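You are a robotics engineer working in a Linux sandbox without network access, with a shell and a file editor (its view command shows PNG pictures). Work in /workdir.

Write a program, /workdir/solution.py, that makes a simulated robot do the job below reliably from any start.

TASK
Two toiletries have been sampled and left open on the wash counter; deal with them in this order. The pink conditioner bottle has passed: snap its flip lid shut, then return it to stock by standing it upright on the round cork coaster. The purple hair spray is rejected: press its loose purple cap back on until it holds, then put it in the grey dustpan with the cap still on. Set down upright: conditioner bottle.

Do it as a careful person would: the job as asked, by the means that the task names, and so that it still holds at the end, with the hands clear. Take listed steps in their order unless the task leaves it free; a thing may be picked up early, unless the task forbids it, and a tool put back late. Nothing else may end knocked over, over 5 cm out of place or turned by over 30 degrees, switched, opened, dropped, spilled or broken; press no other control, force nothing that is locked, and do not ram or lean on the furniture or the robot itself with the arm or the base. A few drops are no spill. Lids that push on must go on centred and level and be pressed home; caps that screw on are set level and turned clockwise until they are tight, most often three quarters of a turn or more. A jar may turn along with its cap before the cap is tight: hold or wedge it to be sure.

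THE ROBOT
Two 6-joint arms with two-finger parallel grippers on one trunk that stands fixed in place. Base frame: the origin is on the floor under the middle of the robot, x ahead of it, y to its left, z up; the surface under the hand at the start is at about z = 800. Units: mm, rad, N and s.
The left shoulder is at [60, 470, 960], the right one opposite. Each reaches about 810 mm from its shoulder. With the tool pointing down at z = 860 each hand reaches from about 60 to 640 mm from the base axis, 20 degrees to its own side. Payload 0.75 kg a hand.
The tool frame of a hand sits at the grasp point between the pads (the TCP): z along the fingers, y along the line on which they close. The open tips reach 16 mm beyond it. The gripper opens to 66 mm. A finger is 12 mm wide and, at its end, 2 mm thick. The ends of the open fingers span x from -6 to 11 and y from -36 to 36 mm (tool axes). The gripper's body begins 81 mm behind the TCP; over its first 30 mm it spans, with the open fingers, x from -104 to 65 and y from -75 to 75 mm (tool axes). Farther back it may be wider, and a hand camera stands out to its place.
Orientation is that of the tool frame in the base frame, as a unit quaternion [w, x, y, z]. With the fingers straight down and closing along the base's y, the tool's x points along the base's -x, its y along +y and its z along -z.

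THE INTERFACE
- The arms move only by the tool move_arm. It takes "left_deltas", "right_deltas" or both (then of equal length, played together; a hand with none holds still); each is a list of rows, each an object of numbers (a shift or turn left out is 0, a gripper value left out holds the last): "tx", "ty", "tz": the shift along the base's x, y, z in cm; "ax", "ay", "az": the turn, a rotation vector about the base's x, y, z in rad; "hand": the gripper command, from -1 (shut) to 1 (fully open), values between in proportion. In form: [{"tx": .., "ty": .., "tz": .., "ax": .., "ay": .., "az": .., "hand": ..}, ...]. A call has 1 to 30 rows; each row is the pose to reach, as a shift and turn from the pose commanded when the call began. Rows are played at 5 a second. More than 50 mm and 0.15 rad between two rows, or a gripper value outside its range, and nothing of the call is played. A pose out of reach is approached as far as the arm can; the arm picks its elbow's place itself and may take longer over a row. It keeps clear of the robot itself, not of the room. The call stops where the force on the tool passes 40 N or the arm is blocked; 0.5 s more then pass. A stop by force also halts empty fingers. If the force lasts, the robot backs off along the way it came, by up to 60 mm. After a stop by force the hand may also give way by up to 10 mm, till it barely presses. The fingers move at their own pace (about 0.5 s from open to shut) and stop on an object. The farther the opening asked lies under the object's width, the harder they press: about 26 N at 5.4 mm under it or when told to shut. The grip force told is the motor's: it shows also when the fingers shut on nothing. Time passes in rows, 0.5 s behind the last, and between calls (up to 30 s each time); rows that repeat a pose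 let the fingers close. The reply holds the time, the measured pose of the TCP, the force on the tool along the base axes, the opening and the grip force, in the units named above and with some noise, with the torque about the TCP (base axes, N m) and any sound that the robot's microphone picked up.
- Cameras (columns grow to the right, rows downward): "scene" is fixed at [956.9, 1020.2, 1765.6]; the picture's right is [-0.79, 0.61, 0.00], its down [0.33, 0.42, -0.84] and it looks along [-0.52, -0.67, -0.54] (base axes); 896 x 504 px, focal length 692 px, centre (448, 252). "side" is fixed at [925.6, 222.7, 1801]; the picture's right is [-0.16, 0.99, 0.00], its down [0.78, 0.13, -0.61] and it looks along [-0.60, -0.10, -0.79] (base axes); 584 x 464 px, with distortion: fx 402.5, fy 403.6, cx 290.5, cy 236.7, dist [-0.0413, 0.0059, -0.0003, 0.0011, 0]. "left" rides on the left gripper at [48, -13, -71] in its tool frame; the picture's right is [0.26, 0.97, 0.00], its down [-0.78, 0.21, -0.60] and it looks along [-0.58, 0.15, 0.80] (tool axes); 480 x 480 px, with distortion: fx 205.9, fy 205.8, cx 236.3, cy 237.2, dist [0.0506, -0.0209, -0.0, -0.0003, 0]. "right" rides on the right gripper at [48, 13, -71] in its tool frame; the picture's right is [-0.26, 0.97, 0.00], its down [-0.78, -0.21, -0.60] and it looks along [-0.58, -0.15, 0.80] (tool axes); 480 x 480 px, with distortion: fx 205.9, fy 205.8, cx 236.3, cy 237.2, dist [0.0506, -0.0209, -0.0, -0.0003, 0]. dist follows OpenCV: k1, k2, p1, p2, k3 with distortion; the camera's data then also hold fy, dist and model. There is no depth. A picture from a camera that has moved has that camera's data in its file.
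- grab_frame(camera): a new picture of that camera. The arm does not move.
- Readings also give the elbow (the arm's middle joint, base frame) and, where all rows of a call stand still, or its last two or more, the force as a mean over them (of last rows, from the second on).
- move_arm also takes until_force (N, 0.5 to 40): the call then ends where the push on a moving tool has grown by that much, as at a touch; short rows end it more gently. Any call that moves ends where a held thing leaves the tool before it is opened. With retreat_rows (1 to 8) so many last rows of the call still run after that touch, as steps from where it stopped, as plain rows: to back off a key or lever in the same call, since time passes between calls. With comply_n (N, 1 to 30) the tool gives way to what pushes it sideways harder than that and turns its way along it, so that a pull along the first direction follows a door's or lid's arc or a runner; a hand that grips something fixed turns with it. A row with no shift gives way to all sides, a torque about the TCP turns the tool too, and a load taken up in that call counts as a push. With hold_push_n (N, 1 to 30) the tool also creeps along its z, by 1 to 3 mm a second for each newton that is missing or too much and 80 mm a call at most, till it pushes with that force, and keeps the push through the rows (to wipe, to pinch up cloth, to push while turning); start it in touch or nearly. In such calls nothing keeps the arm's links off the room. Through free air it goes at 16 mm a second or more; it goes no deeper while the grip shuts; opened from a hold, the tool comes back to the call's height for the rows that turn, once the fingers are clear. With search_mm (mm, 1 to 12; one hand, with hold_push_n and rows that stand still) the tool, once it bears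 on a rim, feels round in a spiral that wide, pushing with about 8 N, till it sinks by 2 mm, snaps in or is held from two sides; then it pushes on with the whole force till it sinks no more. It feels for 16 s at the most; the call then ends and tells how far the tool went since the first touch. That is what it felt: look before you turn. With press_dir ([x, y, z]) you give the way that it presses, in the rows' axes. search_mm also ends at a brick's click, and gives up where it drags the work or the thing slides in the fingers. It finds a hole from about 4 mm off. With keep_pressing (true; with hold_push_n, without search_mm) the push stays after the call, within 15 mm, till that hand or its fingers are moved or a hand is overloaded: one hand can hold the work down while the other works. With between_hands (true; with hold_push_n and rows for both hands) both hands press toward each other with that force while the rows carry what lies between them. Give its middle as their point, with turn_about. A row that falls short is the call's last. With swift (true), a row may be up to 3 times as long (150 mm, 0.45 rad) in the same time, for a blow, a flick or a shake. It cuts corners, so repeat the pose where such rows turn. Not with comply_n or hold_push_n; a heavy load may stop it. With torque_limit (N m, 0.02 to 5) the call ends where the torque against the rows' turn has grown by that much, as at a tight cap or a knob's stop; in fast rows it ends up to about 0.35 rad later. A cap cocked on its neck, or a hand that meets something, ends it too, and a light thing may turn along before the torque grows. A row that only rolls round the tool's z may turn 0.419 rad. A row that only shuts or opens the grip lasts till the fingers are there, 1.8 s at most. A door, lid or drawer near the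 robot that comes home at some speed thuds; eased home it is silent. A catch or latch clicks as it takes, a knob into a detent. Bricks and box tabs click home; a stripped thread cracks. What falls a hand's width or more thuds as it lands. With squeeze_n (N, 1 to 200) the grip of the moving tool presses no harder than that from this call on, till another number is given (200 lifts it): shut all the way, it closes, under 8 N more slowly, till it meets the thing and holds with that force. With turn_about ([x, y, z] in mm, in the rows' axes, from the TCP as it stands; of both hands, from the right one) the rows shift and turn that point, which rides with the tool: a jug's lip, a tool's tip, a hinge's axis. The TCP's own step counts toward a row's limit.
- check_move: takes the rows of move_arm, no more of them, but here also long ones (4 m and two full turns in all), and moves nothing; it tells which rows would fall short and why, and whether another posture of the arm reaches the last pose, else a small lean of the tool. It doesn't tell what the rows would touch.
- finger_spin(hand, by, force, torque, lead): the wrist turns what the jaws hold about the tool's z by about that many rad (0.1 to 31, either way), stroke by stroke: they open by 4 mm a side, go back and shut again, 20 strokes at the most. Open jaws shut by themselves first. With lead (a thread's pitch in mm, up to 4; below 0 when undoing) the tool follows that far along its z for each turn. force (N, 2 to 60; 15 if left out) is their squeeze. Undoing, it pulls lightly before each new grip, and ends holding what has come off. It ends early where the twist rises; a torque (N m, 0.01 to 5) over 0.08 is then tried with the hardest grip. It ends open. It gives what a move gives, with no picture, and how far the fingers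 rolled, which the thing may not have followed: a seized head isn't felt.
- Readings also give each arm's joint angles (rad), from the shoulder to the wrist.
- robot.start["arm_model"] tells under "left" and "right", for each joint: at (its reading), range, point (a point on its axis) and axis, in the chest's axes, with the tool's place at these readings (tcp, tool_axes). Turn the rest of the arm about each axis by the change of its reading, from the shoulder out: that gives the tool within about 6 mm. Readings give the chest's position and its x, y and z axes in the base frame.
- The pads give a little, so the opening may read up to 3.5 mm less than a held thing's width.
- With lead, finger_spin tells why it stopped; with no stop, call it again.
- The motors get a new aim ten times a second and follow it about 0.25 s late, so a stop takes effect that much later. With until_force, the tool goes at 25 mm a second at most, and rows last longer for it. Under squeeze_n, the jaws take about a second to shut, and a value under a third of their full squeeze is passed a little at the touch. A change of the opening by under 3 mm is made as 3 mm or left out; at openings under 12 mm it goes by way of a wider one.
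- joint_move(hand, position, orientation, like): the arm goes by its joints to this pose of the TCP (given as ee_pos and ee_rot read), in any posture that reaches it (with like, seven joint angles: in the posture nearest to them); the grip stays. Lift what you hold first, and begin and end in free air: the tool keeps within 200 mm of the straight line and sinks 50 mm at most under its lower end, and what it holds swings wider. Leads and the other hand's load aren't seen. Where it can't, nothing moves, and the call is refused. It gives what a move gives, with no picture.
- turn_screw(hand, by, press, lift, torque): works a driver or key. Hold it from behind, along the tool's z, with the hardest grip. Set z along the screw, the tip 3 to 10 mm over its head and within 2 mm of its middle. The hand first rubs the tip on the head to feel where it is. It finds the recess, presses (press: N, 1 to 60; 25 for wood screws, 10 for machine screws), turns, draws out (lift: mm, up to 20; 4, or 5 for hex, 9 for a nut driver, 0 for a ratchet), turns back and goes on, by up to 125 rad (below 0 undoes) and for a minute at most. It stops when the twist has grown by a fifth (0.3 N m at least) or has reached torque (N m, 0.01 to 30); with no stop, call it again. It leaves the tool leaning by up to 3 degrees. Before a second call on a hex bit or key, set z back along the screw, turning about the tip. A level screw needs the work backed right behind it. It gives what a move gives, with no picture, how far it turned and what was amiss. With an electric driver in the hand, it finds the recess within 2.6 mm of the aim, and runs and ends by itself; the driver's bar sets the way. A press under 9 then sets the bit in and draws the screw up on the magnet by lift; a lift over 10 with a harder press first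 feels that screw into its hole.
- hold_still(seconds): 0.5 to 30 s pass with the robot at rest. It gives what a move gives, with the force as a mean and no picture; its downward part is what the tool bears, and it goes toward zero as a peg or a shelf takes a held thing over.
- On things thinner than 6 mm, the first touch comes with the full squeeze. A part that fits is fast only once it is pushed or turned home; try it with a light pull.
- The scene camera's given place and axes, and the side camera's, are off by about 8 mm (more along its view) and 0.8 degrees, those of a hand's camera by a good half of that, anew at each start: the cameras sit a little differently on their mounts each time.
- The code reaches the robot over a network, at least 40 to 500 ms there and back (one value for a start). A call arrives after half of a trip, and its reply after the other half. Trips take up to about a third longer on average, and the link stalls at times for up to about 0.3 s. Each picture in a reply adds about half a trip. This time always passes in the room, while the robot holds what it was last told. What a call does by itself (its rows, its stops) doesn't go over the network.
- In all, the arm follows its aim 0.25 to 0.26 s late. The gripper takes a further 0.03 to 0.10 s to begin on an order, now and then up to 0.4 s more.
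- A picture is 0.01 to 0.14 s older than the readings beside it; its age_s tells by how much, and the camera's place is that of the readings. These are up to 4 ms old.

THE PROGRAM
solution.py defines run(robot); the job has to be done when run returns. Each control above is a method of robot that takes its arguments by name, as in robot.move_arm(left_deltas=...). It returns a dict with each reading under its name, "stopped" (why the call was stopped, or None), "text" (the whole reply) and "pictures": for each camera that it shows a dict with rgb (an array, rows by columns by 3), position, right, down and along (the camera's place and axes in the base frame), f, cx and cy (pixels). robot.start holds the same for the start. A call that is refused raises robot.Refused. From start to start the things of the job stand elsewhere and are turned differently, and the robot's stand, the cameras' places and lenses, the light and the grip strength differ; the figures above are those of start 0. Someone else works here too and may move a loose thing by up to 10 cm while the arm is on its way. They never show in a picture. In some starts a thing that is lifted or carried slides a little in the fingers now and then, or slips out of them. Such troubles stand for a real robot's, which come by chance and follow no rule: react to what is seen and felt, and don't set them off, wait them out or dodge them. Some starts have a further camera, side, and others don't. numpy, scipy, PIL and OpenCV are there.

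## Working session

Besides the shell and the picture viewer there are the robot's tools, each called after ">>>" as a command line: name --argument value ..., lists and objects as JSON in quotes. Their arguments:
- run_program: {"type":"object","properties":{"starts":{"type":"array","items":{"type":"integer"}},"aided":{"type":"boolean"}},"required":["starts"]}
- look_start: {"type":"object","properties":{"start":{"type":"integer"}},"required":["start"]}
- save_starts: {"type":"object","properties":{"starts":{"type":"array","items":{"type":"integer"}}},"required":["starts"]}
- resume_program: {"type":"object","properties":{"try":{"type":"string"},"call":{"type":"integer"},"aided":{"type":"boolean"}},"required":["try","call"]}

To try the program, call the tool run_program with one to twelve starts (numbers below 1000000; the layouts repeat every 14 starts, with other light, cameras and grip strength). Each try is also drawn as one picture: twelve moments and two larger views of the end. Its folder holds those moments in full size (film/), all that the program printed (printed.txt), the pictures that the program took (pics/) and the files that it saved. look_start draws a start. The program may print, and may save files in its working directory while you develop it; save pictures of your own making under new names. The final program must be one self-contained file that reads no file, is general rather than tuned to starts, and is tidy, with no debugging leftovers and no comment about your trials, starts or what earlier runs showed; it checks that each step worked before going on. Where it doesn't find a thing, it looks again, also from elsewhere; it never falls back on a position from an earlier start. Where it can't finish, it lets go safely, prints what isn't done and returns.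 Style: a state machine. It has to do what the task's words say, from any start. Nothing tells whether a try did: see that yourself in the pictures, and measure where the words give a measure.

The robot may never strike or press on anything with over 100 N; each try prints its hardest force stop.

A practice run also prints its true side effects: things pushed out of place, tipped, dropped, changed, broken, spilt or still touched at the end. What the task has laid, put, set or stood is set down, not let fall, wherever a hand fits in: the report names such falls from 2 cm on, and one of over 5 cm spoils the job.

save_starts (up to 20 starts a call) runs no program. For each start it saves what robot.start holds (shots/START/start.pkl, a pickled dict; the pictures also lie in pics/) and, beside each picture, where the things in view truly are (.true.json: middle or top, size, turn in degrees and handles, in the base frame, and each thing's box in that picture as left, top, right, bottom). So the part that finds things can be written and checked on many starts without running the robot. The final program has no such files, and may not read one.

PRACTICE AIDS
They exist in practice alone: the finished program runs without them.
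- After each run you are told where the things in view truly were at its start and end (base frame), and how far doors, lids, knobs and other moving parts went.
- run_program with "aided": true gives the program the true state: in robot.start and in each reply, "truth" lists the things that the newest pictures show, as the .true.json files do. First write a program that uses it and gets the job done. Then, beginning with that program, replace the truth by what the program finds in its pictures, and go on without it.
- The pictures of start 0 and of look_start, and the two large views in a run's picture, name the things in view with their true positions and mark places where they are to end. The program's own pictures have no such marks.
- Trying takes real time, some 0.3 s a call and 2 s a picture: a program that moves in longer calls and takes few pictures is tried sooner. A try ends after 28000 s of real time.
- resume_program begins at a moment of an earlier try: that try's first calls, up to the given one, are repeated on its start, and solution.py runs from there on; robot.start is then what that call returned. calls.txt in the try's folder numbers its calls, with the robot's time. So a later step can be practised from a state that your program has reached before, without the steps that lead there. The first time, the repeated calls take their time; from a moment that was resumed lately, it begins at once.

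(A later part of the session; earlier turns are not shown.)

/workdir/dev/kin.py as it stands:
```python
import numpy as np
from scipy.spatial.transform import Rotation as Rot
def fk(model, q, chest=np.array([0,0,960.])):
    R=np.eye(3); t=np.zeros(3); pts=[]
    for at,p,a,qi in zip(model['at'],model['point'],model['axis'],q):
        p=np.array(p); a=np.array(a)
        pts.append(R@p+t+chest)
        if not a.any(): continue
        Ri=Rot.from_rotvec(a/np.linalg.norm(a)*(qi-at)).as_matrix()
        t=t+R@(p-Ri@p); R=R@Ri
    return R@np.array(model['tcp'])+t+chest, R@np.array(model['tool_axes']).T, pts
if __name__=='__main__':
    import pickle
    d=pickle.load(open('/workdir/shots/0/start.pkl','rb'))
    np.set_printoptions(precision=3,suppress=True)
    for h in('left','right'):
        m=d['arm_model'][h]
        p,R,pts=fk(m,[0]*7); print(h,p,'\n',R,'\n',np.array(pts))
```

```bash
cd /workdir; cat > dev/bot.py <<'E'
import numpy as np, pickle, os, sys, time
from scipy.spatial.transform import Rotation as Rot
np.set_printoptions(precision=1,suppress=True,linewidth=160)
def rot(r,h):
    q=r[h+'_ee_rot']; return Rot.from_quat([q[1],q[2],q[3],q[0]])
def tool(yaw,pitch,roll=0):
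    return Rot.from_euler('z',yaw,degrees=True)*Rot.from_euler('y',180-pitch,degrees=True)*Rot.from_euler('z',roll,degrees=True)
def unit(yaw): return np.array([np.cos(np.radians(yaw)),np.sin(np.radians(yaw)),0])
class Bot:
    def __init__(s,robot):
        s.robot=robot; s.r=robot.start; s.log=[('start',{},robot.start,robot.start)]; s.T={}; s.n=0; s.upd(robot.start)
    def upd(s,r):
        for t in r.get('truth') or []: s.T[t['name']+('_top' if 'top' in t else '')]=t
    def c(s,n): return np.array(s.T[n].get('centre',s.T[n].get('top')))
    def call(s,name,**k):
        r=getattr(s.robot,name)(**k); s.n+=1
        if 'clock' in r: s.r=r
        s.upd(r); s.log.append((name,k,r,s.r))
        if 'clock' in r:
            extra=[l for l in r['text'].split('\n') if not l.startswith(('left_','right_','chest','clock','left joints','right joints'))]
            if extra: print('   TEXT',extra)
        return r
    def pic(s,*cams):
        for c in cams:
            s.call('grab_frame',camera=c); print(s.n,'pic',c)
    def show(s,*names):
        for n in names: print('      ',n,{k:v for k,v in s.T[n].items() if k in('centre','tilt','yaw','now','foot_top_z')})
    def pos(s,h): return np.array(s.r[h+'_ee_pos'])
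    def rel(s,h,d,w=np.zeros(3),step=35,hand=None,hold=0,**k):
        d=np.array(d,float); w=np.array(w,float)
        n=int(max(1,np.ceil(np.linalg.norm(d)/step),np.ceil(np.linalg.norm(w)/.12)))
        rows=[dict(zip(('tx','ty','tz','ax','ay','az'),map(float,np.r_[d/10,w]*min(1,(i+1)/n)))) for i in range(n+hold)]
        if hand is not None: rows[0]['hand']=hand
        p0=s.pos(h)
        r=s.call('move_arm',**{h+'_deltas':rows},**k)
        print(s.n,h,'asked',d,'went',s.pos(h)-p0,'at',s.pos(h),'F',r[h+'_force'],'op',r[h+'_opening'],r[h+'_gripper_force'],'t',r['clock'],r['stopped'] or '',k or '')
        return r
    def go(s,h,p,R=None,**k):
        w=(R*rot(s.r,h).inv()).as_rotvec() if R is not None else np.zeros(3)
        return s.rel(h,np.array(p)-s.pos(h),w,**k)
    def grip(s,h,v,**k): return s.rel(h,[0,0,0],hand=v,hold=3,**k)
    def save(s): pickle.dump(s.log,open('log.pkl','wb'))
E
cat > solution.py <<'E'
import sys; sys.path.insert(0,'/workdir/dev')
from bot import *
def run(robot):
    b=Bot(robot)
    try: main(b)
    finally: b.save()
def main(b):
    cap=b.c('lid'); can=b.c('hair spray can'); bot=b.c('conditioner bottle')
    R=tool(30,0)
    for z in (1000,930,880):
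        b.go('right',[cap[0],cap[1],z],R);b.go('right',[cap[0],cap[1],z],R); b.pic('right')
    b.go('right',[cap[0],cap[1],1020],R)
    for dx in (0,40):
        p=[can[0]+dx*.87,can[1]+dx*.5,1010]
        b.go('right',p,R);b.go('right',p,R); b.pic('right')
    yaw=np.degrees(np.arctan2(bot[1]-470,bot[0]-60)); u=unit(yaw)
    R=tool(yaw,45)
    for back,z in((200,1100),(120,1050),(70,1020)):
        p=bot-u*back; p[2]=z
        b.go('left',p,R);b.go('left',p,R); b.pic('left')
    b.pic('scene')
    r=b.call('check_move',left_deltas=[{'tx':60}]); print(r['text'],r.keys())
E
cat > dev/sheet.py <<'E'
import sys,glob,numpy as np,cv2
from PIL import Image
def sheet(ims,cols,out,labels=None):
    h=max(i.shape[0] for i in ims); w=max(i.shape[1] for i in ims)
    rows=(len(ims)+cols-1)//cols; S=np.zeros((rows*h,cols*w,3),np.uint8)
    for k,i in enumerate(ims):
        i=np.ascontiguousarray(i[...,:3]).copy()
        if labels: cv2.putText(i,str(labels[k]),(4,16),0,.5,(0,255,0),1)
        S[k//cols*h:k//cols*h+i.shape[0],k%cols*w:k%cols*w+i.shape[1]]=i
    Image.fromarray(S).save(out)
if __name__=='__main__':
    cols=int(sys.argv[1]); k=float(sys.argv[2]); fs=sys.argv[3:]
    sheet([cv2.resize(np.array(Image.open(f).convert('RGB')),None,fx=k,fy=k,interpolation=cv2.INTER_AREA if k<1 else cv2.INTER_CUBIC) for f in fs],cols,'/workdir/dev/s.png',[f.split('/')[-1] for f in fs])
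E
```

```text
(no output)
```

>>> run_program --starts '[0]' --aided true

```text
start 0: the program ran to its end; ended at 21 s after 27 calls; force stops 0; side effects: none; picture: runs/003_start0/film.png
truly, at the start (base frame, mm): conditioner bottle flip lid middle [565.0, 70.0, 1012.0], turned to 120.0 degrees (shut 0.0, open 150.0); conditioner bottle middle [530.0, 70.0, 897.0], turned -90.0 degrees; coaster middle [350.0, 120.0, 803.0], turned -90.0 degrees; hair spray can middle [437.0, -367.0, 877.0], turned -88.0 degrees; dustpan top [420.0, -70.0, 805.0], turned -90.0 degrees; lid middle [340.0, -280.0, 821.0], turned -90.0 degrees; dustpan middle [420.0, -32.0, 832.0], turned -90.0 degrees
truly, at the end (base frame, mm): conditioner bottle flip lid middle [565.0, 70.0, 1012.0], turned to 120.0 degrees (shut 0.0, open 150.0); conditioner bottle middle [530.0, 70.0, 897.0], turned -90.0 degrees; coaster middle [350.0, 120.0, 803.0], turned -90.0 degrees; hair spray can middle [437.0, -367.0, 877.0], turned -88.0 degrees; dustpan top [420.0, -70.0, 805.0], turned -90.0 degrees; lid middle [340.0, -280.0, 821.0], turned -90.0 degrees; towel middle [647.0, -414.0, 841.0], its own corners [[559.0, -227.0, 809.0], [519.0, -588.0, 809.0], [756.0, -595.0, 834.0], [756.0, -231.0, 832.0]], 45% lying open; hairbrush middle [626.0, 213.0, 820.0], turned -42.0 degrees; dustpan middle [420.0, -32.0, 832.0], turned -90.0 degrees
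truly, parts that move: conditioner bottle flip lid turns from 0 (shut) to 150 (open) degrees: 120 at the start, 120 to 120 on the way, 120 at the end; top left vanity drawer slides from 0 (shut) to 465 (open) mm: 0 at the start, 0 to 0 on the way, 0 at the end
1 right asked [  52.7  -72.9 -175.7] went [  50.5  -74.8 -174.3] at [ 337.8 -281.9 1001.4] F [5.4, 3.5, 5.9] op 66.0 0.2 t 1.9  
2 right asked [ 2.2  1.9 -1.4] went [ 0.3 -0.5 -0.4] at [ 338.1 -282.4 1001. ] F [-6.1, -5.3, -0.6] op 66.0 0.0 t 2.8  
3 pic right
4 right asked [  1.9   2.4 -71. ] went [  3.5   3.1 -67.5] at [ 341.6 -279.3  933.5] F [2.0, 1.2, 5.5] op 66.0 0.1 t 4.1  
5 right asked [-1.6 -0.7 -3.5] went [-1.5  0.5 -4.4] at [ 340.1 -278.8  929.1] F [0.0, -0.4, 4.9] op 66.0 0.0 t 5.0  
6 pic right
7 right asked [ -0.1  -1.2 -49.1] went [ -0.4  -0.7 -47.2] at [ 339.7 -279.5  881.9] F [2.6, 2.3, 6.2] op 66.0 0.0 t 6.2  
8 right asked [ 0.3 -0.5 -1.9] went [-1.3 -1.2 -4.4] at [ 338.4 -280.7  877.5] F [-6.0, -4.7, 0.8] op 66.0 0.0 t 6.9  
9 pic right
10 right asked [  1.6   0.7 142.5] went [  3.1   0.4 128.8] at [ 341.5 -280.3 1006.3] F [-0.9, -0.7, -8.2] op 66.0 0.0 t 8.7  
11 right asked [ 95.5 -86.7   3.7] went [ 93.6 -84.9  12.3] at [ 435.1 -365.2 1018.6] F [-14.4, -3.5, -6.9] op 66.0 0.0 t 10.1  
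12 right asked [ 1.9 -1.8 -8.6] went [ 3.2 -1.6 -7.5] at [ 438.3 -366.8 1011.1] F [-14.2, -2.5, -6.7] op 66.0 0.0 t 10.9  
13 pic right
14 right asked [33.5 19.8 -1.1] went [32.9 17.1 -2.4] at [ 471.2 -349.7 1008.7] F [-15.9, -5.3, -6.3] op 66.0 0.1 t 12.0  
15 right asked [0.6 2.7 1.3] went [1.1 2.9 1.5] at [ 472.3 -346.8 1010.2] F [-16.4, -4.4, -7.2] op 66.0 0.1 t 12.8  
16 pic right
17 left asked [  93.3 -419.3  -32.6] went [  89.3 -419.3  -35.3] at [ 373.7  199.6 1097.3] F [-7.7, 7.0, -3.7] op 66.0 0.1 t 16.3  
18 left asked [4.  0.  2.7] went [ 3.6 -0.2  2.9] at [ 377.3  199.4 1100.2] F [-6.1, 3.9, -1.5] op 66.0 0.1 t 17.2  
19 pic left
20 left asked [ 61.3 -51.6 -50.2] went [ 59.7 -49.  -50.7] at [ 437.   150.4 1049.5] F [-9.6, 7.1, -3.1] op 66.0 0.0 t 18.5  
21 left asked [ 1.6 -2.6  0.5] went [ 3.5 -1.7  0.5] at [ 440.5  148.7 1050. ] F [-9.0, 9.0, -3.0] op 66.0 0.1 t 19.2  
22 pic left
23 left asked [ 36.2 -33.3 -30. ] went [ 36.7 -33.1 -31.3] at [ 477.2  115.6 1018.7] F [-10.1, 10.7, -2.1] op 66.0 0.1 t 20.4  
24 left asked [-0.5 -0.2  1.3] went [ 0.3 -3.1  2.1] at [ 477.5  112.5 1020.8] F [-6.2, 4.4, 1.5] op 66.0 0.1 t 21.1  
25 pic left
26 pic scene
left hand would fall short: row 1 (row 1: the arm is stretched; short by 406.0 mm and 0.0 rad; no clear posture reaches the last pose from here) dict_keys(['stopped', 'text', 'left hand would fall short', 'truth', 'pictures'])
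```

```bash
cd /workdir; cat > dev/cam.py <<'E'
import numpy as np,cv2
def proj(p,X):
    X=np.atleast_2d(X)-p['position']; x=X@p['right']/(X@p['along']); y=X@p['down']/(X@p['along'])
    d=p.get('dist',np.zeros(5)); r2=x*x+y*y; k=1+d[0]*r2+d[1]*r2**2+d[4]*r2**3
    xd=x*k+2*d[2]*x*y+d[3]*(r2+2*x*x); yd=y*k+d[2]*(r2+2*y*y)+2*d[3]*x*y
    return np.c_[p['f']*xd+p['cx'],p.get('fy',p['f'])*yd+p['cy']]
def circ(c,r,n=60):
    a=np.linspace(0,2*np.pi,n); return np.array(c)+r*np.c_[np.cos(a),np.sin(a),0*a]
def draw(im,pts,col=(0,255,0),k=1):
    cv2.polylines(im,[np.int32(((pts+.5)*k-.5)*16)],False,col,1,cv2.LINE_AA,4)
E
cat > dev/v1.py <<'E'
import pickle,sys; sys.path.insert(0,'/workdir/dev')
from cam import *; from sheet import sheet
L=pickle.load(open(sys.argv[1]+'/log.pkl','rb')); T={t['name']:t for t in L[0][2]['truth'] if 'centre' in t}
ims=[];lab=[]
for i,(n,k,r,s) in enumerate(L):
    if n=='grab_frame' and k['camera'] in('left','right'):
        p=r['pictures'][k['camera']]; im=p['rgb'].copy()
        for name,rad in(('lid',24),('hair spray can',24),('coaster',50),('conditioner bottle',20)):
            for z in T[name]['foot_top_z']: draw(im,proj(p,circ(T[name]['centre'][:2]+[z],rad)))
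        ims.append(im); lab.append(i)
sheet(ims,4,'/workdir/dev/s.png',lab)
E
python3 dev/v1.py runs/003_start0
```

```text
/workdir/dev/cam.py:10: RuntimeWarning: invalid value encountered in cast
  cv2.polylines(im,[np.int32(((pts+.5)*k-.5)*16)],False,col,1,cv2.LINE_AA,4)
```

View /workdir/dev/s.png

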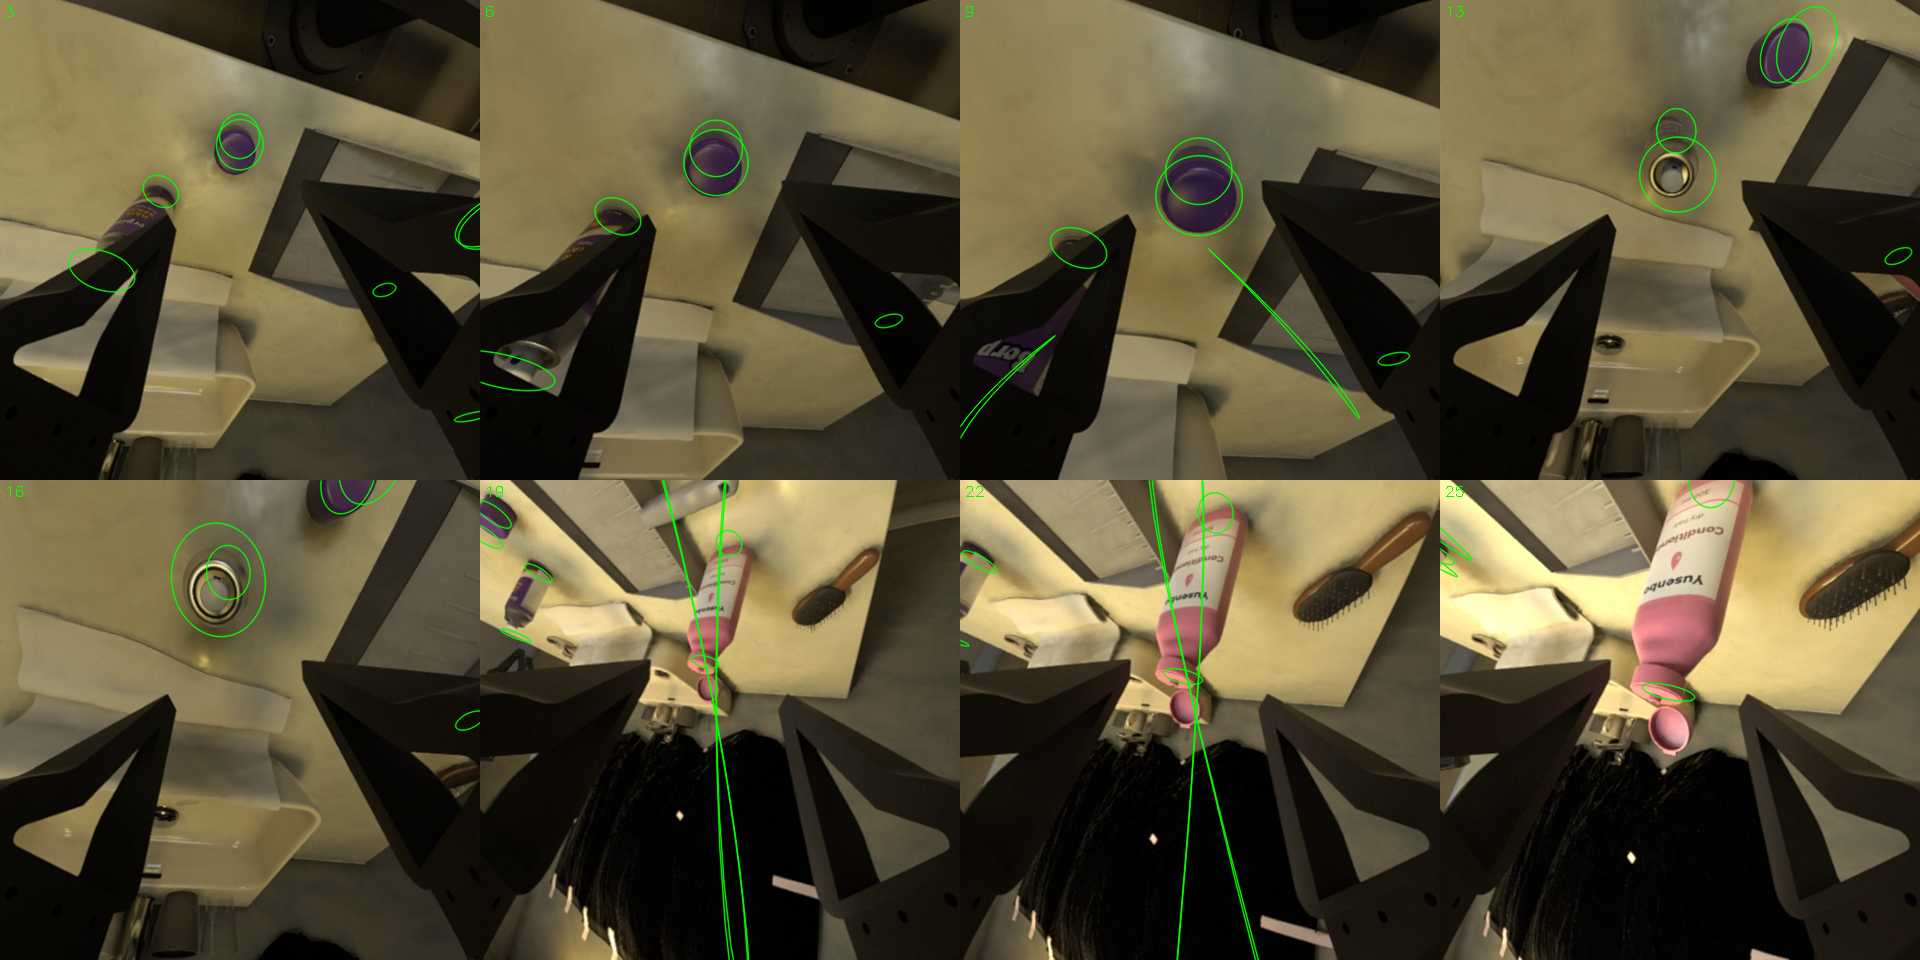

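```bash
cd /workdir; cat > solution.py <<'E'
import sys; sys.path.insert(0,'/workdir/dev')
from bot import *
def run(robot):
    b=Bot(robot)
    try: main(b)
    finally: b.save()
def main(b):
    B,Ld='conditioner bottle','conditioner bottle flip lid'
    bot=b.c(B); h='left'
    R=tool(-78,65)
    P=lambda dx,dy,z: np.array([bot[0]+dx,bot[1]+dy,z])
    b.go(h,P(-60,160,1120),tool(-60,50)); 
    b.go(h,P(-20,100,1030),R); b.go(h,P(-20,100,1030),R); b.pic('left')
    b.go(h,P(-10,50,1030),R); b.pic('left')
    b.go(h,P(65,50,1025),R,hand=-1);b.go(h,P(65,50,1025),R); b.pic('left','scene','side')
    b.go(h,P(65,8,1025),R); b.pic('left'); b.show(B,Ld)
    for dx,z in((50,1026),(40,1028),(30,1031),(20,1033),(10,1033),(0,1031),(-5,1026)):
        b.go(h,P(dx,8,z),R,step=10); b.show(B,Ld); b.pic('left'); b.show(B,Ld)
    for i in range(8):
        b.rel(h,[0,0,-5]); b.show(B,Ld)
    b.pic('left','scene'); b.show(B,Ld)
    b.go(h,P(-5,8,1050),R,step=10); b.pic('left'); b.show(B,Ld)
    b.go(h,P(-10,50,1030),R,hand=1); b.pic('left'); b.show(B,Ld)
E
```

```text
(no output)
```

>>> run_program --starts '[0]' --aided true

```text
start 0: the program ran to its end; ended at 27 s after 41 calls; force stops 0; side effects: conditioner tipped; picture: runs/004_start0/film.png
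truly, at the start (base frame, mm): conditioner bottle flip lid middle [565.0, 70.0, 1012.0], turned to 120.0 degrees (shut 0.0, open 150.0); conditioner bottle middle [530.0, 70.0, 897.0], turned -90.0 degrees; coaster middle [350.0, 120.0, 803.0], turned -90.0 degrees; hair spray can middle [437.0, -367.0, 877.0], turned -88.0 degrees; dustpan top [420.0, -70.0, 805.0], turned -90.0 degrees; lid middle [340.0, -280.0, 821.0], turned -90.0 degrees; dustpan middle [420.0, -32.0, 832.0], turned -90.0 degrees
truly, at the end (base frame, mm): conditioner bottle flip lid middle [367.0, 87.0, 941.0], turned to 105.4 degrees (shut 0.0, open 150.0); conditioner bottle middle [457.0, 71.0, 861.0], turned -98.0 degrees; coaster middle [350.0, 120.0, 803.0], turned -90.0 degrees; hair spray can middle [437.0, -367.0, 877.0], turned -88.0 degrees; dustpan top [411.0, -71.0, 805.0], turned -87.0 degrees; hairbrush middle [626.0, 213.0, 820.0], turned -42.0 degrees; dustpan middle [409.0, -33.0, 832.0], turned -87.0 degrees; top left vanity drawer middle [500.0, 60.0, 678.0], slid to 0.0 (shut 0.0, open 465.0); lid middle [340.0, -280.0, 821.0], turned -90.0 degrees
truly, parts that move: conditioner bottle flip lid turns from 0 (shut) to 150 (open) degrees: 120 at the start, 105.4 to 120 on the way, 105.4 at the end; top left vanity drawer slides from 0 (shut) to 465 (open) mm: 0 at the start, 0 to 0 on the way, 0 at the end
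 {'centre': [367.0, 87.0, 941.0], 'now': 105.4}
31 left asked [ 0.  0. -5.] went [-0.1  0.2 -1.4] at [ 522.4   78.1 1017.7] F [11.1, -5.4, 0.2] op 0.0 20.0 t 21.1  
       conditioner bottle {'centre': [457.0, 71.0, 861.0], 'yaw': -98.0, 'tilt': 63, 'foot_top_z': [796.0, 925.0]}
       conditioner bottle flip lid {'centre': [367.0, 87.0, 941.0], 'now': 105.4}
32 left asked [ 0.  0. -5.] went [-0.3  0.1 -2.2] at [ 522.1   78.2 1015.5] F [10.0, -3.3, 1.1] op 0.0 20.2 t 21.9  
       conditioner bottle {'centre': [457.0, 71.0, 861.0], 'yaw': -98.0, 'tilt': 63, 'foot_top_z': [796.0, 925.0]}
       conditioner bottle flip lid {'centre': [367.0, 87.0, 941.0], 'now': 105.4}
33 left asked [ 0.  0. -5.] went [ 0.1  0.1 -0.6] at [ 522.2   78.3 1014.9] F [8.2, -2.6, 1.8] op 0.0 20.6 t 22.7  
       conditioner bottle {'centre': [457.0, 71.0, 861.0], 'yaw': -98.0, 'tilt': 63, 'foot_top_z': [796.0, 925.0]}
       conditioner bottle flip lid {'centre': [367.0, 87.0, 941.0], 'now': 105.4}
34 left asked [ 0.  0. -5.] went [-0.8 -0.7 -1.5] at [ 521.4   77.6 1013.4] F [5.1, -1.0, 4.2] op 0.0 20.6 t 23.5  
       conditioner bottle {'centre': [457.0, 71.0, 861.0], 'yaw': -98.0, 'tilt': 63, 'foot_top_z': [796.0, 925.0]}
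       conditioner bottle flip lid {'centre': [367.0, 87.0, 941.0], 'now': 105.4}
35 left asked [ 0.  0. -5.] went [-0.6  0.2 -2. ] at [ 520.8   77.8 1011.4] F [2.3, -0.1, 4.8] op 0.0 20.5 t 24.2  
       conditioner bottle {'centre': [457.0, 71.0, 861.0], 'yaw': -98.0, 'tilt': 63, 'foot_top_z': [796.0, 925.0]}
       conditioner bottle flip lid {'centre': [367.0, 87.0, 941.0], 'now': 105.4}
36 pic left
37 pic scene
       conditioner bottle {'centre': [457.0, 71.0, 861.0], 'yaw': -98.0, 'tilt': 63, 'foot_top_z': [796.0, 925.0]}
       conditioner bottle flip lid {'centre': [367.0, 87.0, 941.0], 'now': 105.4}
38 left asked [ 4.2  0.2 38.6] went [ 3.7 -0.3 24.8] at [ 524.5   77.5 1036.2] F [-10.4, 4.2, -3.2] op 0.0 20.9 t 25.9  
39 pic left
       conditioner bottle {'centre': [457.0, 71.0, 861.0], 'yaw': -98.0, 'tilt': 63, 'foot_top_z': [796.0, 925.0]}
       conditioner bottle flip lid {'centre': [367.0, 87.0, 941.0], 'now': 105.4}
40 left asked [-4.5 42.5 -6.2] went [  0.6  40.  -15. ] at [ 525.1  117.5 1021.2] F [17.8, -7.7, -2.9] op 66.0 0.0 t 27.0  
41 pic left
       conditioner bottle {'centre': [457.0, 71.0, 861.0], 'yaw': -98.0, 'tilt': 63, 'foot_top_z': [796.0, 925.0]}
       conditioner bottle flip lid {'centre': [367.0, 87.0, 941.0], 'now': 105.4}
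```

```bash
cd /workdir; head -60 runs/004_start0/printed.txt; python3 dev/sheet.py 4 0.8 runs/004_start0/pics/0{0[1-9],1?,2?}_left.png
```

```text
1 left asked [ 185.5 -389.   -12.2] went [ 182.4 -385.   -15.9] at [ 466.9  234.  1116.3] F [-11.8, 4.8, -3.8] op 66.0 0.0 t 3.2  
2 left asked [ 43.1 -64.  -86.3] went [ 42.3 -66.4 -84.2] at [ 509.2  167.6 1032.1] F [-6.8, 2.5, 1.8] op 66.0 0.0 t 4.8  
3 left asked [ 0.8  2.4 -2.1] went [1.4 1.  0.3] at [ 510.6  168.6 1032.4] F [-3.7, -0.1, 3.4] op 66.0 0.1 t 5.6  
4 pic left
5 left asked [  9.4 -48.6  -2.4] went [  8.7 -45.8  -6.5] at [ 519.3  122.8 1025.9] F [-14.5, 6.1, -0.8] op 66.0 0.1 t 6.7  
6 pic left
7 left asked [75.7 -2.8 -0.9] went [75.8 -7.  -2.8] at [ 595.1  115.8 1023.1] F [-20.1, 7.0, -1.8] op 0.0 20.8 t 8.0  
8 left asked [-0.1  4.2  1.9] went [ 2.   4.1 -0.4] at [ 597.1  119.9 1022.7] F [-15.3, 4.0, -2.6] op 0.0 20.2 t 8.8  
9 pic left
10 pic scene
11 pic side
12 left asked [ -2.1 -41.9   2.3] went [ -2.3 -40.5   3.1] at [ 594.8   79.4 1025.8] F [-21.7, 9.0, -2.2] op 0.0 20.7 t 10.1  
13 pic left
       conditioner bottle {'centre': [530.0, 70.0, 897.0], 'yaw': -90.0, 'tilt': 0, 'foot_top_z': [800.0, 995.0]}
       conditioner bottle flip lid {'centre': [565.0, 70.0, 1012.0], 'now': 120.0}
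14 left asked [-14.8  -1.4   0.2] went [-10.1  -2.3 -24.6] at [ 584.7   77.1 1001.2] F [25.0, -10.2, -2.2] op 0.0 20.0 t 11.2  
       conditioner bottle {'centre': [530.0, 70.0, 897.0], 'yaw': -90.0, 'tilt': 0, 'foot_top_z': [800.0, 995.0]}
       conditioner bottle flip lid {'centre': [565.0, 70.0, 1012.0], 'now': 120.0}
15 pic left
       conditioner bottle {'centre': [530.0, 70.0, 897.0], 'yaw': -90.0, 'tilt': 0, 'foot_top_z': [800.0, 995.0]}
       conditioner bottle flip lid {'centre': [565.0, 70.0, 1012.0], 'now': 120.0}
16 left asked [-14.7   0.9  26.8] went [-13.3   0.4  28.8] at [ 571.4   77.5 1030. ] F [23.8, -9.7, 0.0] op 0.0 20.1 t 12.7  
       conditioner bottle {'centre': [530.0, 70.0, 897.0], 'yaw': -90.0, 'tilt': 0, 'foot_top_z': [800.0, 995.0]}
       conditioner bottle flip lid {'centre': [561.0, 70.0, 1014.0], 'now': 107.8}
17 pic left
       conditioner bottle {'centre': [530.0, 70.0, 897.0], 'yaw': -90.0, 'tilt': 0, 'foot_top_z': [800.0, 995.0]}
       conditioner bottle flip lid {'centre': [561.0, 70.0, 1014.0], 'now': 107.7}
18 left asked [-11.4   0.5   1. ] went [-11.6   0.1   2.5] at [ 559.8   77.6 1032.5] F [11.0, -5.5, -3.3] op 0.0 20.5 t 13.9  
       conditioner bottle {'centre': [526.0, 70.0, 898.0], 'yaw': -90.0, 'tilt': 3, 'foot_top_z': [800.0, 996.0]}
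       conditioner bottle flip lid {'centre': [551.0, 70.0, 1016.0], 'now': 106.3}
19 pic left
       conditioner bottle {'centre': [526.0, 70.0, 898.0], 'yaw': -90.0, 'tilt': 3, 'foot_top_z': [800.0, 996.0]}
       conditioner bottle flip lid {'centre': [550.0, 70.0, 1016.0], 'now': 106.3}
20 left asked [-9.8  0.4  0.5] went [-9.   0.9  1.4] at [ 550.8   78.5 1033.9] F [22.6, -9.7, 0.1] op 0.0 20.2 t 14.8  
       conditioner bottle {'centre': [522.0, 70.0, 898.0], 'yaw': -90.0, 'tilt': 5, 'foot_top_z': [799.0, 997.0]}
       conditioner bottle flip lid {'centre': [542.0, 70.0, 1018.0], 'now': 105.8}
21 pic left
       conditioner bottle {'centre': [522.0, 70.0, 898.0], 'yaw': -90.0, 'tilt': 5, 'foot_top_z': [799.0, 997.0]}
       conditioner bottle flip lid {'centre': [542.0, 70.0, 1018.0], 'now': 105.8}
22 left asked [-10.8  -0.5  -0.9] went [-11.9  -0.4  -0.2] at [ 538.9   78.1 1033.7] F [20.6, -8.4, -2.1] op 0.0 20.8 t 16.0  
       conditioner bottle {'centre': [517.0, 69.0, 899.0], 'yaw': -90.0, 'tilt': 8, 'foot_top_z': [799.0, 998.0]}
       conditioner bottle flip lid {'centre': [531.0, 69.0, 1019.0], 'now': 105.8}
23 pic left
       conditioner bottle {'centre': [517.0, 69.0, 899.0], 'yaw': -90.0, 'tilt': 8, 'foot_top_z': [799.0, 998.0]}
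       conditioner bottle flip lid {'centre': [531.0, 69.0, 1019.0], 'now': 105.8}
24 left asked [-8.9 -0.1 -2.7] went [-9.   0.6 -1.8] at [ 529.9   78.7 1031.9] F [20.0, -9.0, -0.2] op 0.0 20.4 t 16.9  
       conditioner bottle {'centre': [513.0, 69.0, 899.0], 'yaw': -90.0, 'tilt': 10, 'foot_top_z': [799.0, 998.0]}
       conditioner bottle flip lid {'centre': [522.0, 69.0, 1019.0], 'now': 105.8}
25 pic left
       conditioner bottle {'centre': [513.0, 69.0, 899.0], 'yaw': -90.0, 'tilt': 10, 'foot_top_z': [799.0, 998.0]}
       conditioner bottle flip lid {'centre': [522.0, 69.0, 1019.0], 'now': 105.7}
26 left asked [-4.9 -0.7 -5.9] went [-5.3 -1.2 -5.7] at [ 524.6   77.5 1026.2] F [19.8, -8.5, -2.4] op 0.0 20.1 t 17.8  
       conditioner bottle {'centre': [509.0, 69.0, 899.0], 'yaw': -90.0, 'tilt': 12, 'foot_top_z': [799.0, 999.0]}
       conditioner bottle flip lid {'centre': [514.0, 69.0, 1020.0], 'now': 105.7}
27 pic left
       conditioner bottle {'centre': [509.0, 69.0, 899.0], 'yaw': -90.0, 'tilt': 13, 'foot_top_z': [799.0, 999.0]}
       conditioner bottle flip lid {'centre': [512.0, 69.0, 1020.0], 'now': 105.7}
28 left asked [ 0.  0. -5.] went [-0.6 -0.1 -2.7] at [ 524.    77.4 1023.5] F [19.6, -8.7, -1.4] op 0.0 20.9 t 18.7  
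       conditioner bottle {'centre': [457.0, 71.0, 861.0], 'yaw': -98.0, 'tilt': 63, 'foot_top_z': [796.0, 925.0]}
       conditioner bottle flip lid {'centre': [367.0, 87.0, 941.0], 'now': 105.4}
```

View /workdir/dev/s.png

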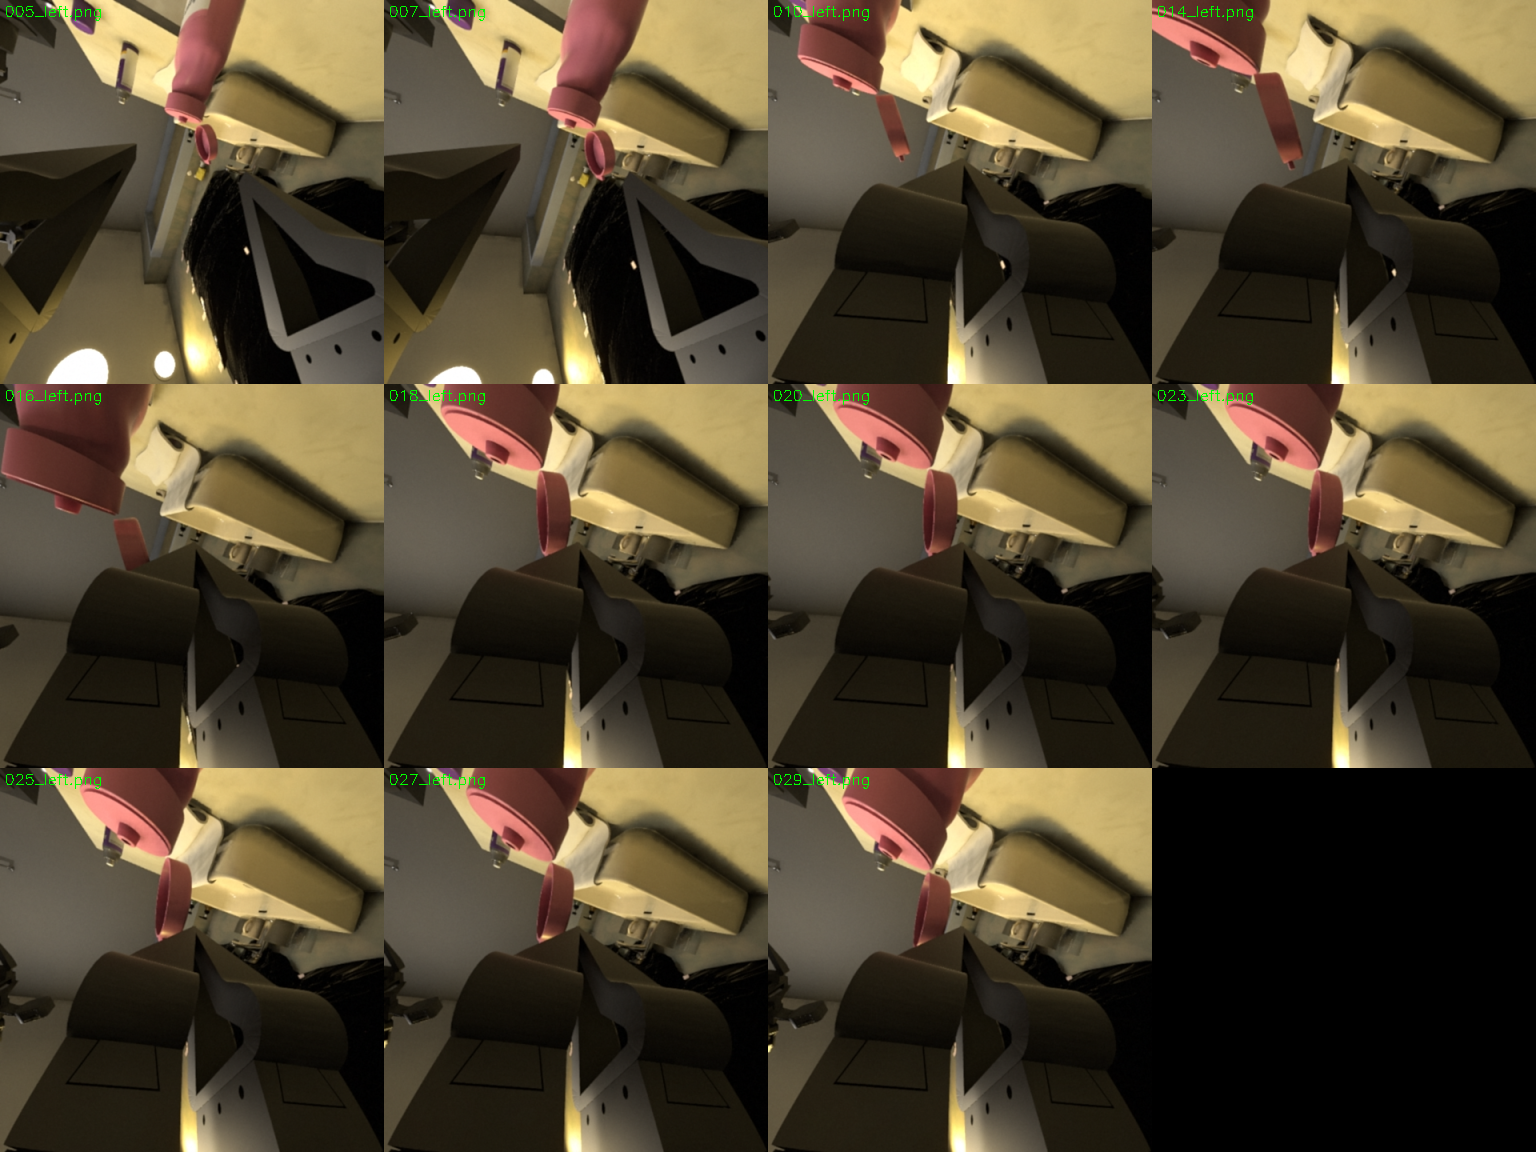

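```bash
cd /workdir; cat >> dev/kin.py <<'E'
def fkj(model,q,chest=np.array([0,0,960.])):
    R=np.eye(3); t=np.zeros(3); P=[];A=[]
    for at,p,a,qi in zip(model['at'],model['point'],model['axis'],q):
        p=np.array(p); a=np.array(a,float)
        if a.any(): a/=np.linalg.norm(a)
        P.append(R@p+t+chest); A.append(R@a)
        Ri=Rot.from_rotvec(a*(qi-at)).as_matrix()
        t=t+R@(p-Ri@p); R=R@Ri
    p=R@np.array(model['tcp'])+t+chest; A=np.array(A)
    return p,Rot.from_matrix(R@np.array(model['tool_axes']).T),np.vstack([np.cross(A,p-np.array(P)).T,A.T])
def ik(model,p,R,q):
    q=np.array(q,float)
    for i in range(60):
        p0,R0,J=fkj(model,q); e=np.r_[p-p0,200*(R*R0.inv()).as_rotvec()]; J=J*np.array([1,1,1,200,200,200])[:,None]
        if np.abs(e).max()<.01: break
        dq=np.linalg.solve(J.T@J+25*np.eye(7),J.T@e); q+=dq*min(1,.3/np.abs(dq).max())
    return q
E
cat > dev/a1.py <<'E'
import pickle,sys; sys.path.insert(0,'/workdir/dev')
from kin import *; from bot import rot
np.set_printoptions(precision=1,suppress=True,linewidth=200,sign=' ',floatmode='fixed')
L=pickle.load(open(sys.argv[1]+'/log.pkl','rb')); S=L[0][2]
for h in sys.argv[2:]:
    m=S['arm_model'][h]; pc=np.array(S[h+'_ee_pos']); Rc=rot(S,h); qc=np.array(m['at']); ql=qc.copy()
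    for i,(n,k,r,s) in enumerate(L):
        if n!='move_arm' or h+'_deltas' not in k: continue
        row=k[h+'_deltas'][-1]; g=lambda a:np.array([row.get(x,0) for x in a])
        pc=pc+10*g(('tx','ty','tz')); Rc=Rot.from_rotvec(g(('ax','ay','az')))*Rc
        q=np.array(r[h+'_joint angles']); qn=ik(m,pc,Rc,q)
        p,R,J=fkj(m,q); tau=J.T@np.r_[np.array(r[h+'_force'])/1000,r[h+'_moment']]
        ix=[0,1,3,4,5,6]
        f=lambda v:' '.join('%6.0f'%x for x in v)
        print('%2d'%i,'dq',f(1000*(q-ql)[ix]),'| cmd-q',f(1000*(qn-q)[ix]),'| tau',' '.join('%5.2f'%x for x in tau[ix]),'| fk err',p-r[h+'_ee_pos'],'off',pc-r[h+'_ee_pos']); ql=q
E
python3 dev/a1.py runs/004_start0 left;python3 dev/a1.py runs/003_start0 right left
```

```text
 1 dq    891    211     66    689   -895   -396 | cmd-q      5     12    -21      8      3     -8 | tau  1.04  0.05  3.71 -0.68  2.70 -0.05 | fk err [ 0.3  0.5  0.3] off [ 3.1 -4.0  3.7]
 2 dq    -12    365    -40    606     47   -772 | cmd-q     -1     12    -23     -2      7     -0 | tau  1.07 -1.40  0.79 -0.35  1.29 -0.07 | fk err [-0.1 -0.5 -0.5] off [ 3.9 -1.6  1.6]
 3 dq     -4      2      0      7      0    -12 | cmd-q     -1     10    -19    -15      4     12 | tau  1.37 -1.98 -0.53  0.33  1.04 -0.03 | fk err [ 0.2 -0.1 -0.8] off [ 3.3 -0.2 -0.8]
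 5 dq     93     80   -119    -35    -71    103 | cmd-q      3     11    -28    -15      0     15 | tau  2.52 -0.51  3.32 -0.83  2.83  0.03 | fk err [ 0.2 -0.1  0.4] off [ 4.0 -3.0  3.3]
 7 dq    -42    262   -431   -103     92    166 | cmd-q     -4      9    -34    -16     15     16 | tau  3.12 -0.34  3.47 -0.78  3.45  0.01 | fk err [ 0.5  0.1  0.3] off [ 3.9  1.2  5.2]
 8 dq     -9      3     -3      0     11      0 | cmd-q     -3     -1    -24    -14     11     11 | tau  2.88  0.49  3.01 -0.65  2.55  0.04 | fk err [ 0.1  0.2 -0.2] off [ 1.8  1.3  7.5]
12 dq     72     54   -107    -40    -42     86 | cmd-q     -0      2    -27    -16      7     15 | tau  3.94 -0.00  3.81 -0.61  4.38  0.04 | fk err [ 0.1  0.1 -0.3] off [ 2.0 -0.1  6.7]
14 dq     14    -14     93     20    -38    -39 | cmd-q      0    -44    -13    -13     11     14 | tau -4.17  2.63 -2.99  0.47 -4.21  0.02 | fk err [-0.0 -0.1 -0.1] off [-2.7  0.8 31.5]
16 dq      9    -80     57      2     -9     -2 | cmd-q     -1    -43     -7      2     10     -1 | tau -4.06  1.95 -3.37  0.46 -4.01 -0.04 | fk err [ 0.0  0.2 -0.6] off [-4.1  1.3 29.5]
18 dq      8    -44     72     33    -18    -38 | cmd-q     -2    -40     -9     -4     13     -1 | tau -1.86  2.86 -0.52 -0.00 -2.20  0.08 | fk err [-0.1 -0.1  0.3] off [-3.9  1.7 28.0]
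20 dq      6    -29     45      9     -3    -21 | cmd-q     -0    -45     -2     -6      4      3 | tau -3.77  1.92 -3.54  0.64 -3.74 -0.03 | fk err [-0.7 -0.7 -0.0] off [-4.7  1.2 27.1]
22 dq     12    -40     68     16    -26    -21 | cmd-q     -0    -41     -7     -7      5      6 | tau -3.80  2.95 -2.60  0.48 -3.42  0.02 | fk err [-0.4 -0.4 -0.4] off [-3.6  1.1 26.4]
24 dq      5    -27     51     22    -14    -30 | cmd-q      3    -42     -4     -6     -0      7 | tau -3.24  1.83 -3.40  0.64 -3.20 -0.07 | fk err [ 0.4  0.2  0.2] off [-3.5  0.4 25.5]
26 dq     10    -12     40     21    -25    -29 | cmd-q     -0    -40     -7     -6      7      6 | tau -3.50  2.96 -2.64  0.35 -3.18 -0.08 | fk err [ 0.2 -0.1 -0.2] off [-3.1  0.9 25.3]
28 dq      0     -2     12     13     -5    -16 | cmd-q     -0    -33     -9     -7      8      3 | tau -3.34  2.37 -3.02  0.58 -3.09 -0.01 | fk err [-0.0  0.4  0.6] off [-2.5  1.0 23.0]
29 dq      0      0      7     12     -3    -19 | cmd-q     -0    -29     -6     -7      6      4 | tau -2.90  1.58 -2.80  0.50 -2.53 -0.10 | fk err [ 0.1  0.2  0.5] off [-2.1  0.8 19.1]
30 dq      0      0     12     14     -4    -21 | cmd-q     -0    -24     -9     -8      6      7 | tau -2.46  1.43 -2.34  0.43 -2.08 -0.08 | fk err [ 0.3  0.2  0.8] off [-1.0  0.5 17.4]
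31 dq      0      0      9     14     -5    -18 | cmd-q     -0    -19     -9    -10      7      6 | tau -1.50  0.68 -2.24  0.46 -1.54 -0.10 | fk err [ 0.3  0.2  0.4] off [-0.9  0.3 13.8]
32 dq      0      0      9     12     -4    -19 | cmd-q     -0    -13    -10     -9      7      7 | tau -2.03  0.05 -2.24  0.44 -1.39 -0.08 | fk err [ 0.2  0.4  0.6] off [-0.6  0.2 11.0]
33 dq      0      0      5     10     -3    -15 | cmd-q     -0     -8     -6     -7      7      4 | tau -1.66 -0.51 -2.20  0.48 -1.07 -0.08 | fk err [ 0.1  0.3  0.4] off [-0.7  0.1  6.6]
34 dq      2      0      9     14     -5    -20 | cmd-q     -2     -2     -7     -8      8      5 | tau -1.19 -2.07 -2.47  0.63 -0.49 -0.05 | fk err [-0.0  0.4  0.1] off [ 0.1  0.8  3.1]
35 dq      0      0      9     13     -4    -19 | cmd-q     -2      4     -9     -8      9      6 | tau -0.47 -2.63 -2.22  0.59  0.05 -0.07 | fk err [ 0.2  0.5  0.1] off [ 0.7  0.6  0.1]
38 dq     -3      0   -109   -147     63    218 | cmd-q     -5    -14    -21    -17     11     18 | tau  1.81  0.89  2.95 -0.71  1.56  0.03 | fk err [-0.3 -0.8 -0.3] off [  1.2   1.1  13.9]
40 dq    -77    -43    119     51     35   -117 | cmd-q     -6    -43      5      3     13    -10 | tau -2.98  2.73 -2.58  0.46 -3.47 -0.04 | fk err [ 0.2  0.2 -0.0] off [-3.9  3.6 22.7]
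 1 dq   -270   -107    721     12   -624   -790 | cmd-q      8     10     -6    -12     -4      6 | tau -0.08 -1.38 -3.08  0.06 -0.95  0.04 | fk err [ 0.1 -0.0  0.1] off [ 2.2  1.9 -1.4]
 2 dq      7      0      0    -14     -2      0 | cmd-q      9     20    -13    -11     -5     11 | tau -0.32  0.15  2.55 -0.12  1.88 -0.01 | fk err [ 0.3  0.4  0.5] off [ 4.1  4.3 -2.4]
 4 dq      2     79    147     -1   -234      2 | cmd-q      9     25    -11    -10     -7     18 | tau -0.01 -1.71 -2.04 -0.13 -0.25 -0.03 | fk err [-0.1  0.0 -0.5] off [ 2.5  3.6 -5.9]
 5 dq      0      7      7      6     -8      7 | cmd-q      9     24    -13    -14      0     15 | tau -0.16 -1.66 -1.26 -0.01  0.03  0.05 | fk err [ 0.1 -0.1 -0.4] off [ 2.4  2.4 -5.0]
 7 dq      0     78     80     -1   -158      0 | cmd-q      9     30    -15    -18     -1     15 | tau  0.09 -2.14 -2.58  0.16 -0.46  0.06 | fk err [-0.0  0.0 -0.3] off [ 2.7  1.9 -6.9]
 8 dq      0     11      2      0      2     -5 | cmd-q      7     25    -18    -19     -4     16 | tau -0.27  0.03  2.32  0.04  1.19  0.10 | fk err [-0.4  0.1 -0.1] off [ 4.3  2.6 -4.4]
10 dq      0   -143   -288     -7    454     -2 | cmd-q      7    -12    -19    -10      2     13 | tau -0.03  2.50  2.42  0.09 -0.06 -0.00 | fk err [-0.1  0.4 -0.3] off [ 2.8  2.9  9.3]
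11 dq   -330    119   -191     17     14   -323 | cmd-q      4     10    -14    -11     -3      5 | tau  0.14  1.52  5.26 -0.01  2.69  0.05 | fk err [ 0.3  0.4  0.4] off [ 4.7  1.1  0.7]
12 dq     -5     26     -8     -3      3    -10 | cmd-q      9      7     -7    -19     -5     13 | tau  0.45  1.63  5.17  0.36  2.60  0.07 | fk err [ 0.4  0.2  0.1] off [ 3.4  0.9 -0.4]
14 dq     26    124   -163    -14     41     28 | cmd-q     11     12    -20    -16      3     16 | tau -0.21  1.58  5.40 -0.02  3.05 -0.05 | fk err [ 0.1  0.6  0.2] off [ 4.0  3.6  0.9]
15 dq      2      7    -14      7      8      3 | cmd-q     12     10    -17    -17      1     15 | tau  0.24  1.92  5.65 -0.03  3.06 -0.03 | fk err [ 0.2  0.4 -0.1] off [ 3.5  3.4  0.7]
17 dq   1308    -23    330    -39  -1109    627 | cmd-q    -16      5     -8     33     -7    -38 | tau -0.13  0.46  3.72 -0.04  2.36 -0.03 | fk err [ 0.2  0.3  0.0] off [ 4.1  0.1  2.3]
18 dq    -17      4     -6     40    -13    -44 | cmd-q    -19      5     -9     35     -3    -38 | tau  0.43 -0.01  2.21  0.06  1.59 -0.06 | fk err [ 0.3 -0.3 -0.2] off [ 4.5  0.3  2.1]
20 dq     -7    277   -127     21   -146    -17 | cmd-q     -9     15    -23     19      0    -24 | tau  0.44  0.83  4.21  0.00  2.49 -0.07 | fk err [-0.3 -0.3  0.3] off [ 6.1 -2.3  2.6]
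21 dq      0     11    -12    -14     -2      5 | cmd-q     -3     12    -22     13      3    -10 | tau -0.54  0.74  4.34 -0.05  2.60  0.06 | fk err [ 0.1  0.1 -0.2] off [ 4.2 -3.2  2.6]
23 dq      9    185   -138    -29    -40     36 | cmd-q     -7      9    -23     36      4    -34 | tau -0.93  0.68  4.56 -0.05  2.76  0.09 | fk err [-0.1 -0.2 -0.5] off [ 3.7 -3.4  3.9]
24 dq     -2      3     -9     29     -4    -29 | cmd-q     -8      3    -12     32      6    -33 | tau  0.41 -0.92  1.40 -0.00  1.22 -0.07 | fk err [ 0.5 -0.2  0.2] off [ 2.9 -0.6  3.1]
```

```bash
cd /workdir; cat > solution.py <<'E'
import sys; sys.path.insert(0,'/workdir/dev')
from bot import *
from kin import *
import io,contextlib
def run(robot):
    b=Bot(robot)
    try:
        with contextlib.redirect_stdout(io.StringIO()): main(b)
    finally: b.save()
def main(b):
    M=b.robot.start['arm_model']; rng=np.random.default_rng(int(b.pos('left')[0]*10))
    C={h:[b.pos(h),rot(b.r,h)] for h in('left','right')}
    def send(goal):
        D={h:np.r_[goal[h][0]-C[h][0],(goal[h][1]*C[h][1].inv()).as_rotvec()] for h in goal}
        n=int(max(max(1,np.ceil(np.linalg.norm(d[:3])/30),np.ceil(np.linalg.norm(d[3:])/.1)) for d in D.values()))
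        b.call('move_arm',**{h+'_deltas':[dict(zip(('tx','ty','tz','ax','ay','az'),map(float,np.r_[d[:3]/10,d[3:]]*(i+1)/n))) for i in range(n)] for h,d in D.items()})
        for h in goal: C[h]=list(goal[h])
    st=[((np.array([540,200,1130.]),tool(-60,70)),(np.array([440,-350,1060.]),tool(15,0))),
        ((np.array([440,220,1120.]),tool(-70,80)),(np.array([300,-300,1050.]),tool(30,0))),
        ((np.array([330,250,1060.]),tool(-70,70)),(np.array([440,-60,1060.]),tool(45,45)))]
    for l,r in st:
        send({'left':l,'right':r})
        q={h:ik(M[h],*C[h],b.r[h+'_joint angles']) for h in C}; q0={h:q[h].copy() for h in q}
        for k in range(14):
            for h in q:
                amp=np.array([.035,.06,0,.05,.06,.06,.06])
                if k%2==0: q[h]=q0[h]+amp*rng.choice([-1,1],7)*rng.uniform(.6,1,7)
                else: q[h]=q[h]+.25*amp*rng.uniform(-1,1,7)
            send({h:fkj(M[h],q[h])[:2] for h in q})
        b.call('hold_still',seconds=2)
E
```

```text
(no output)
```

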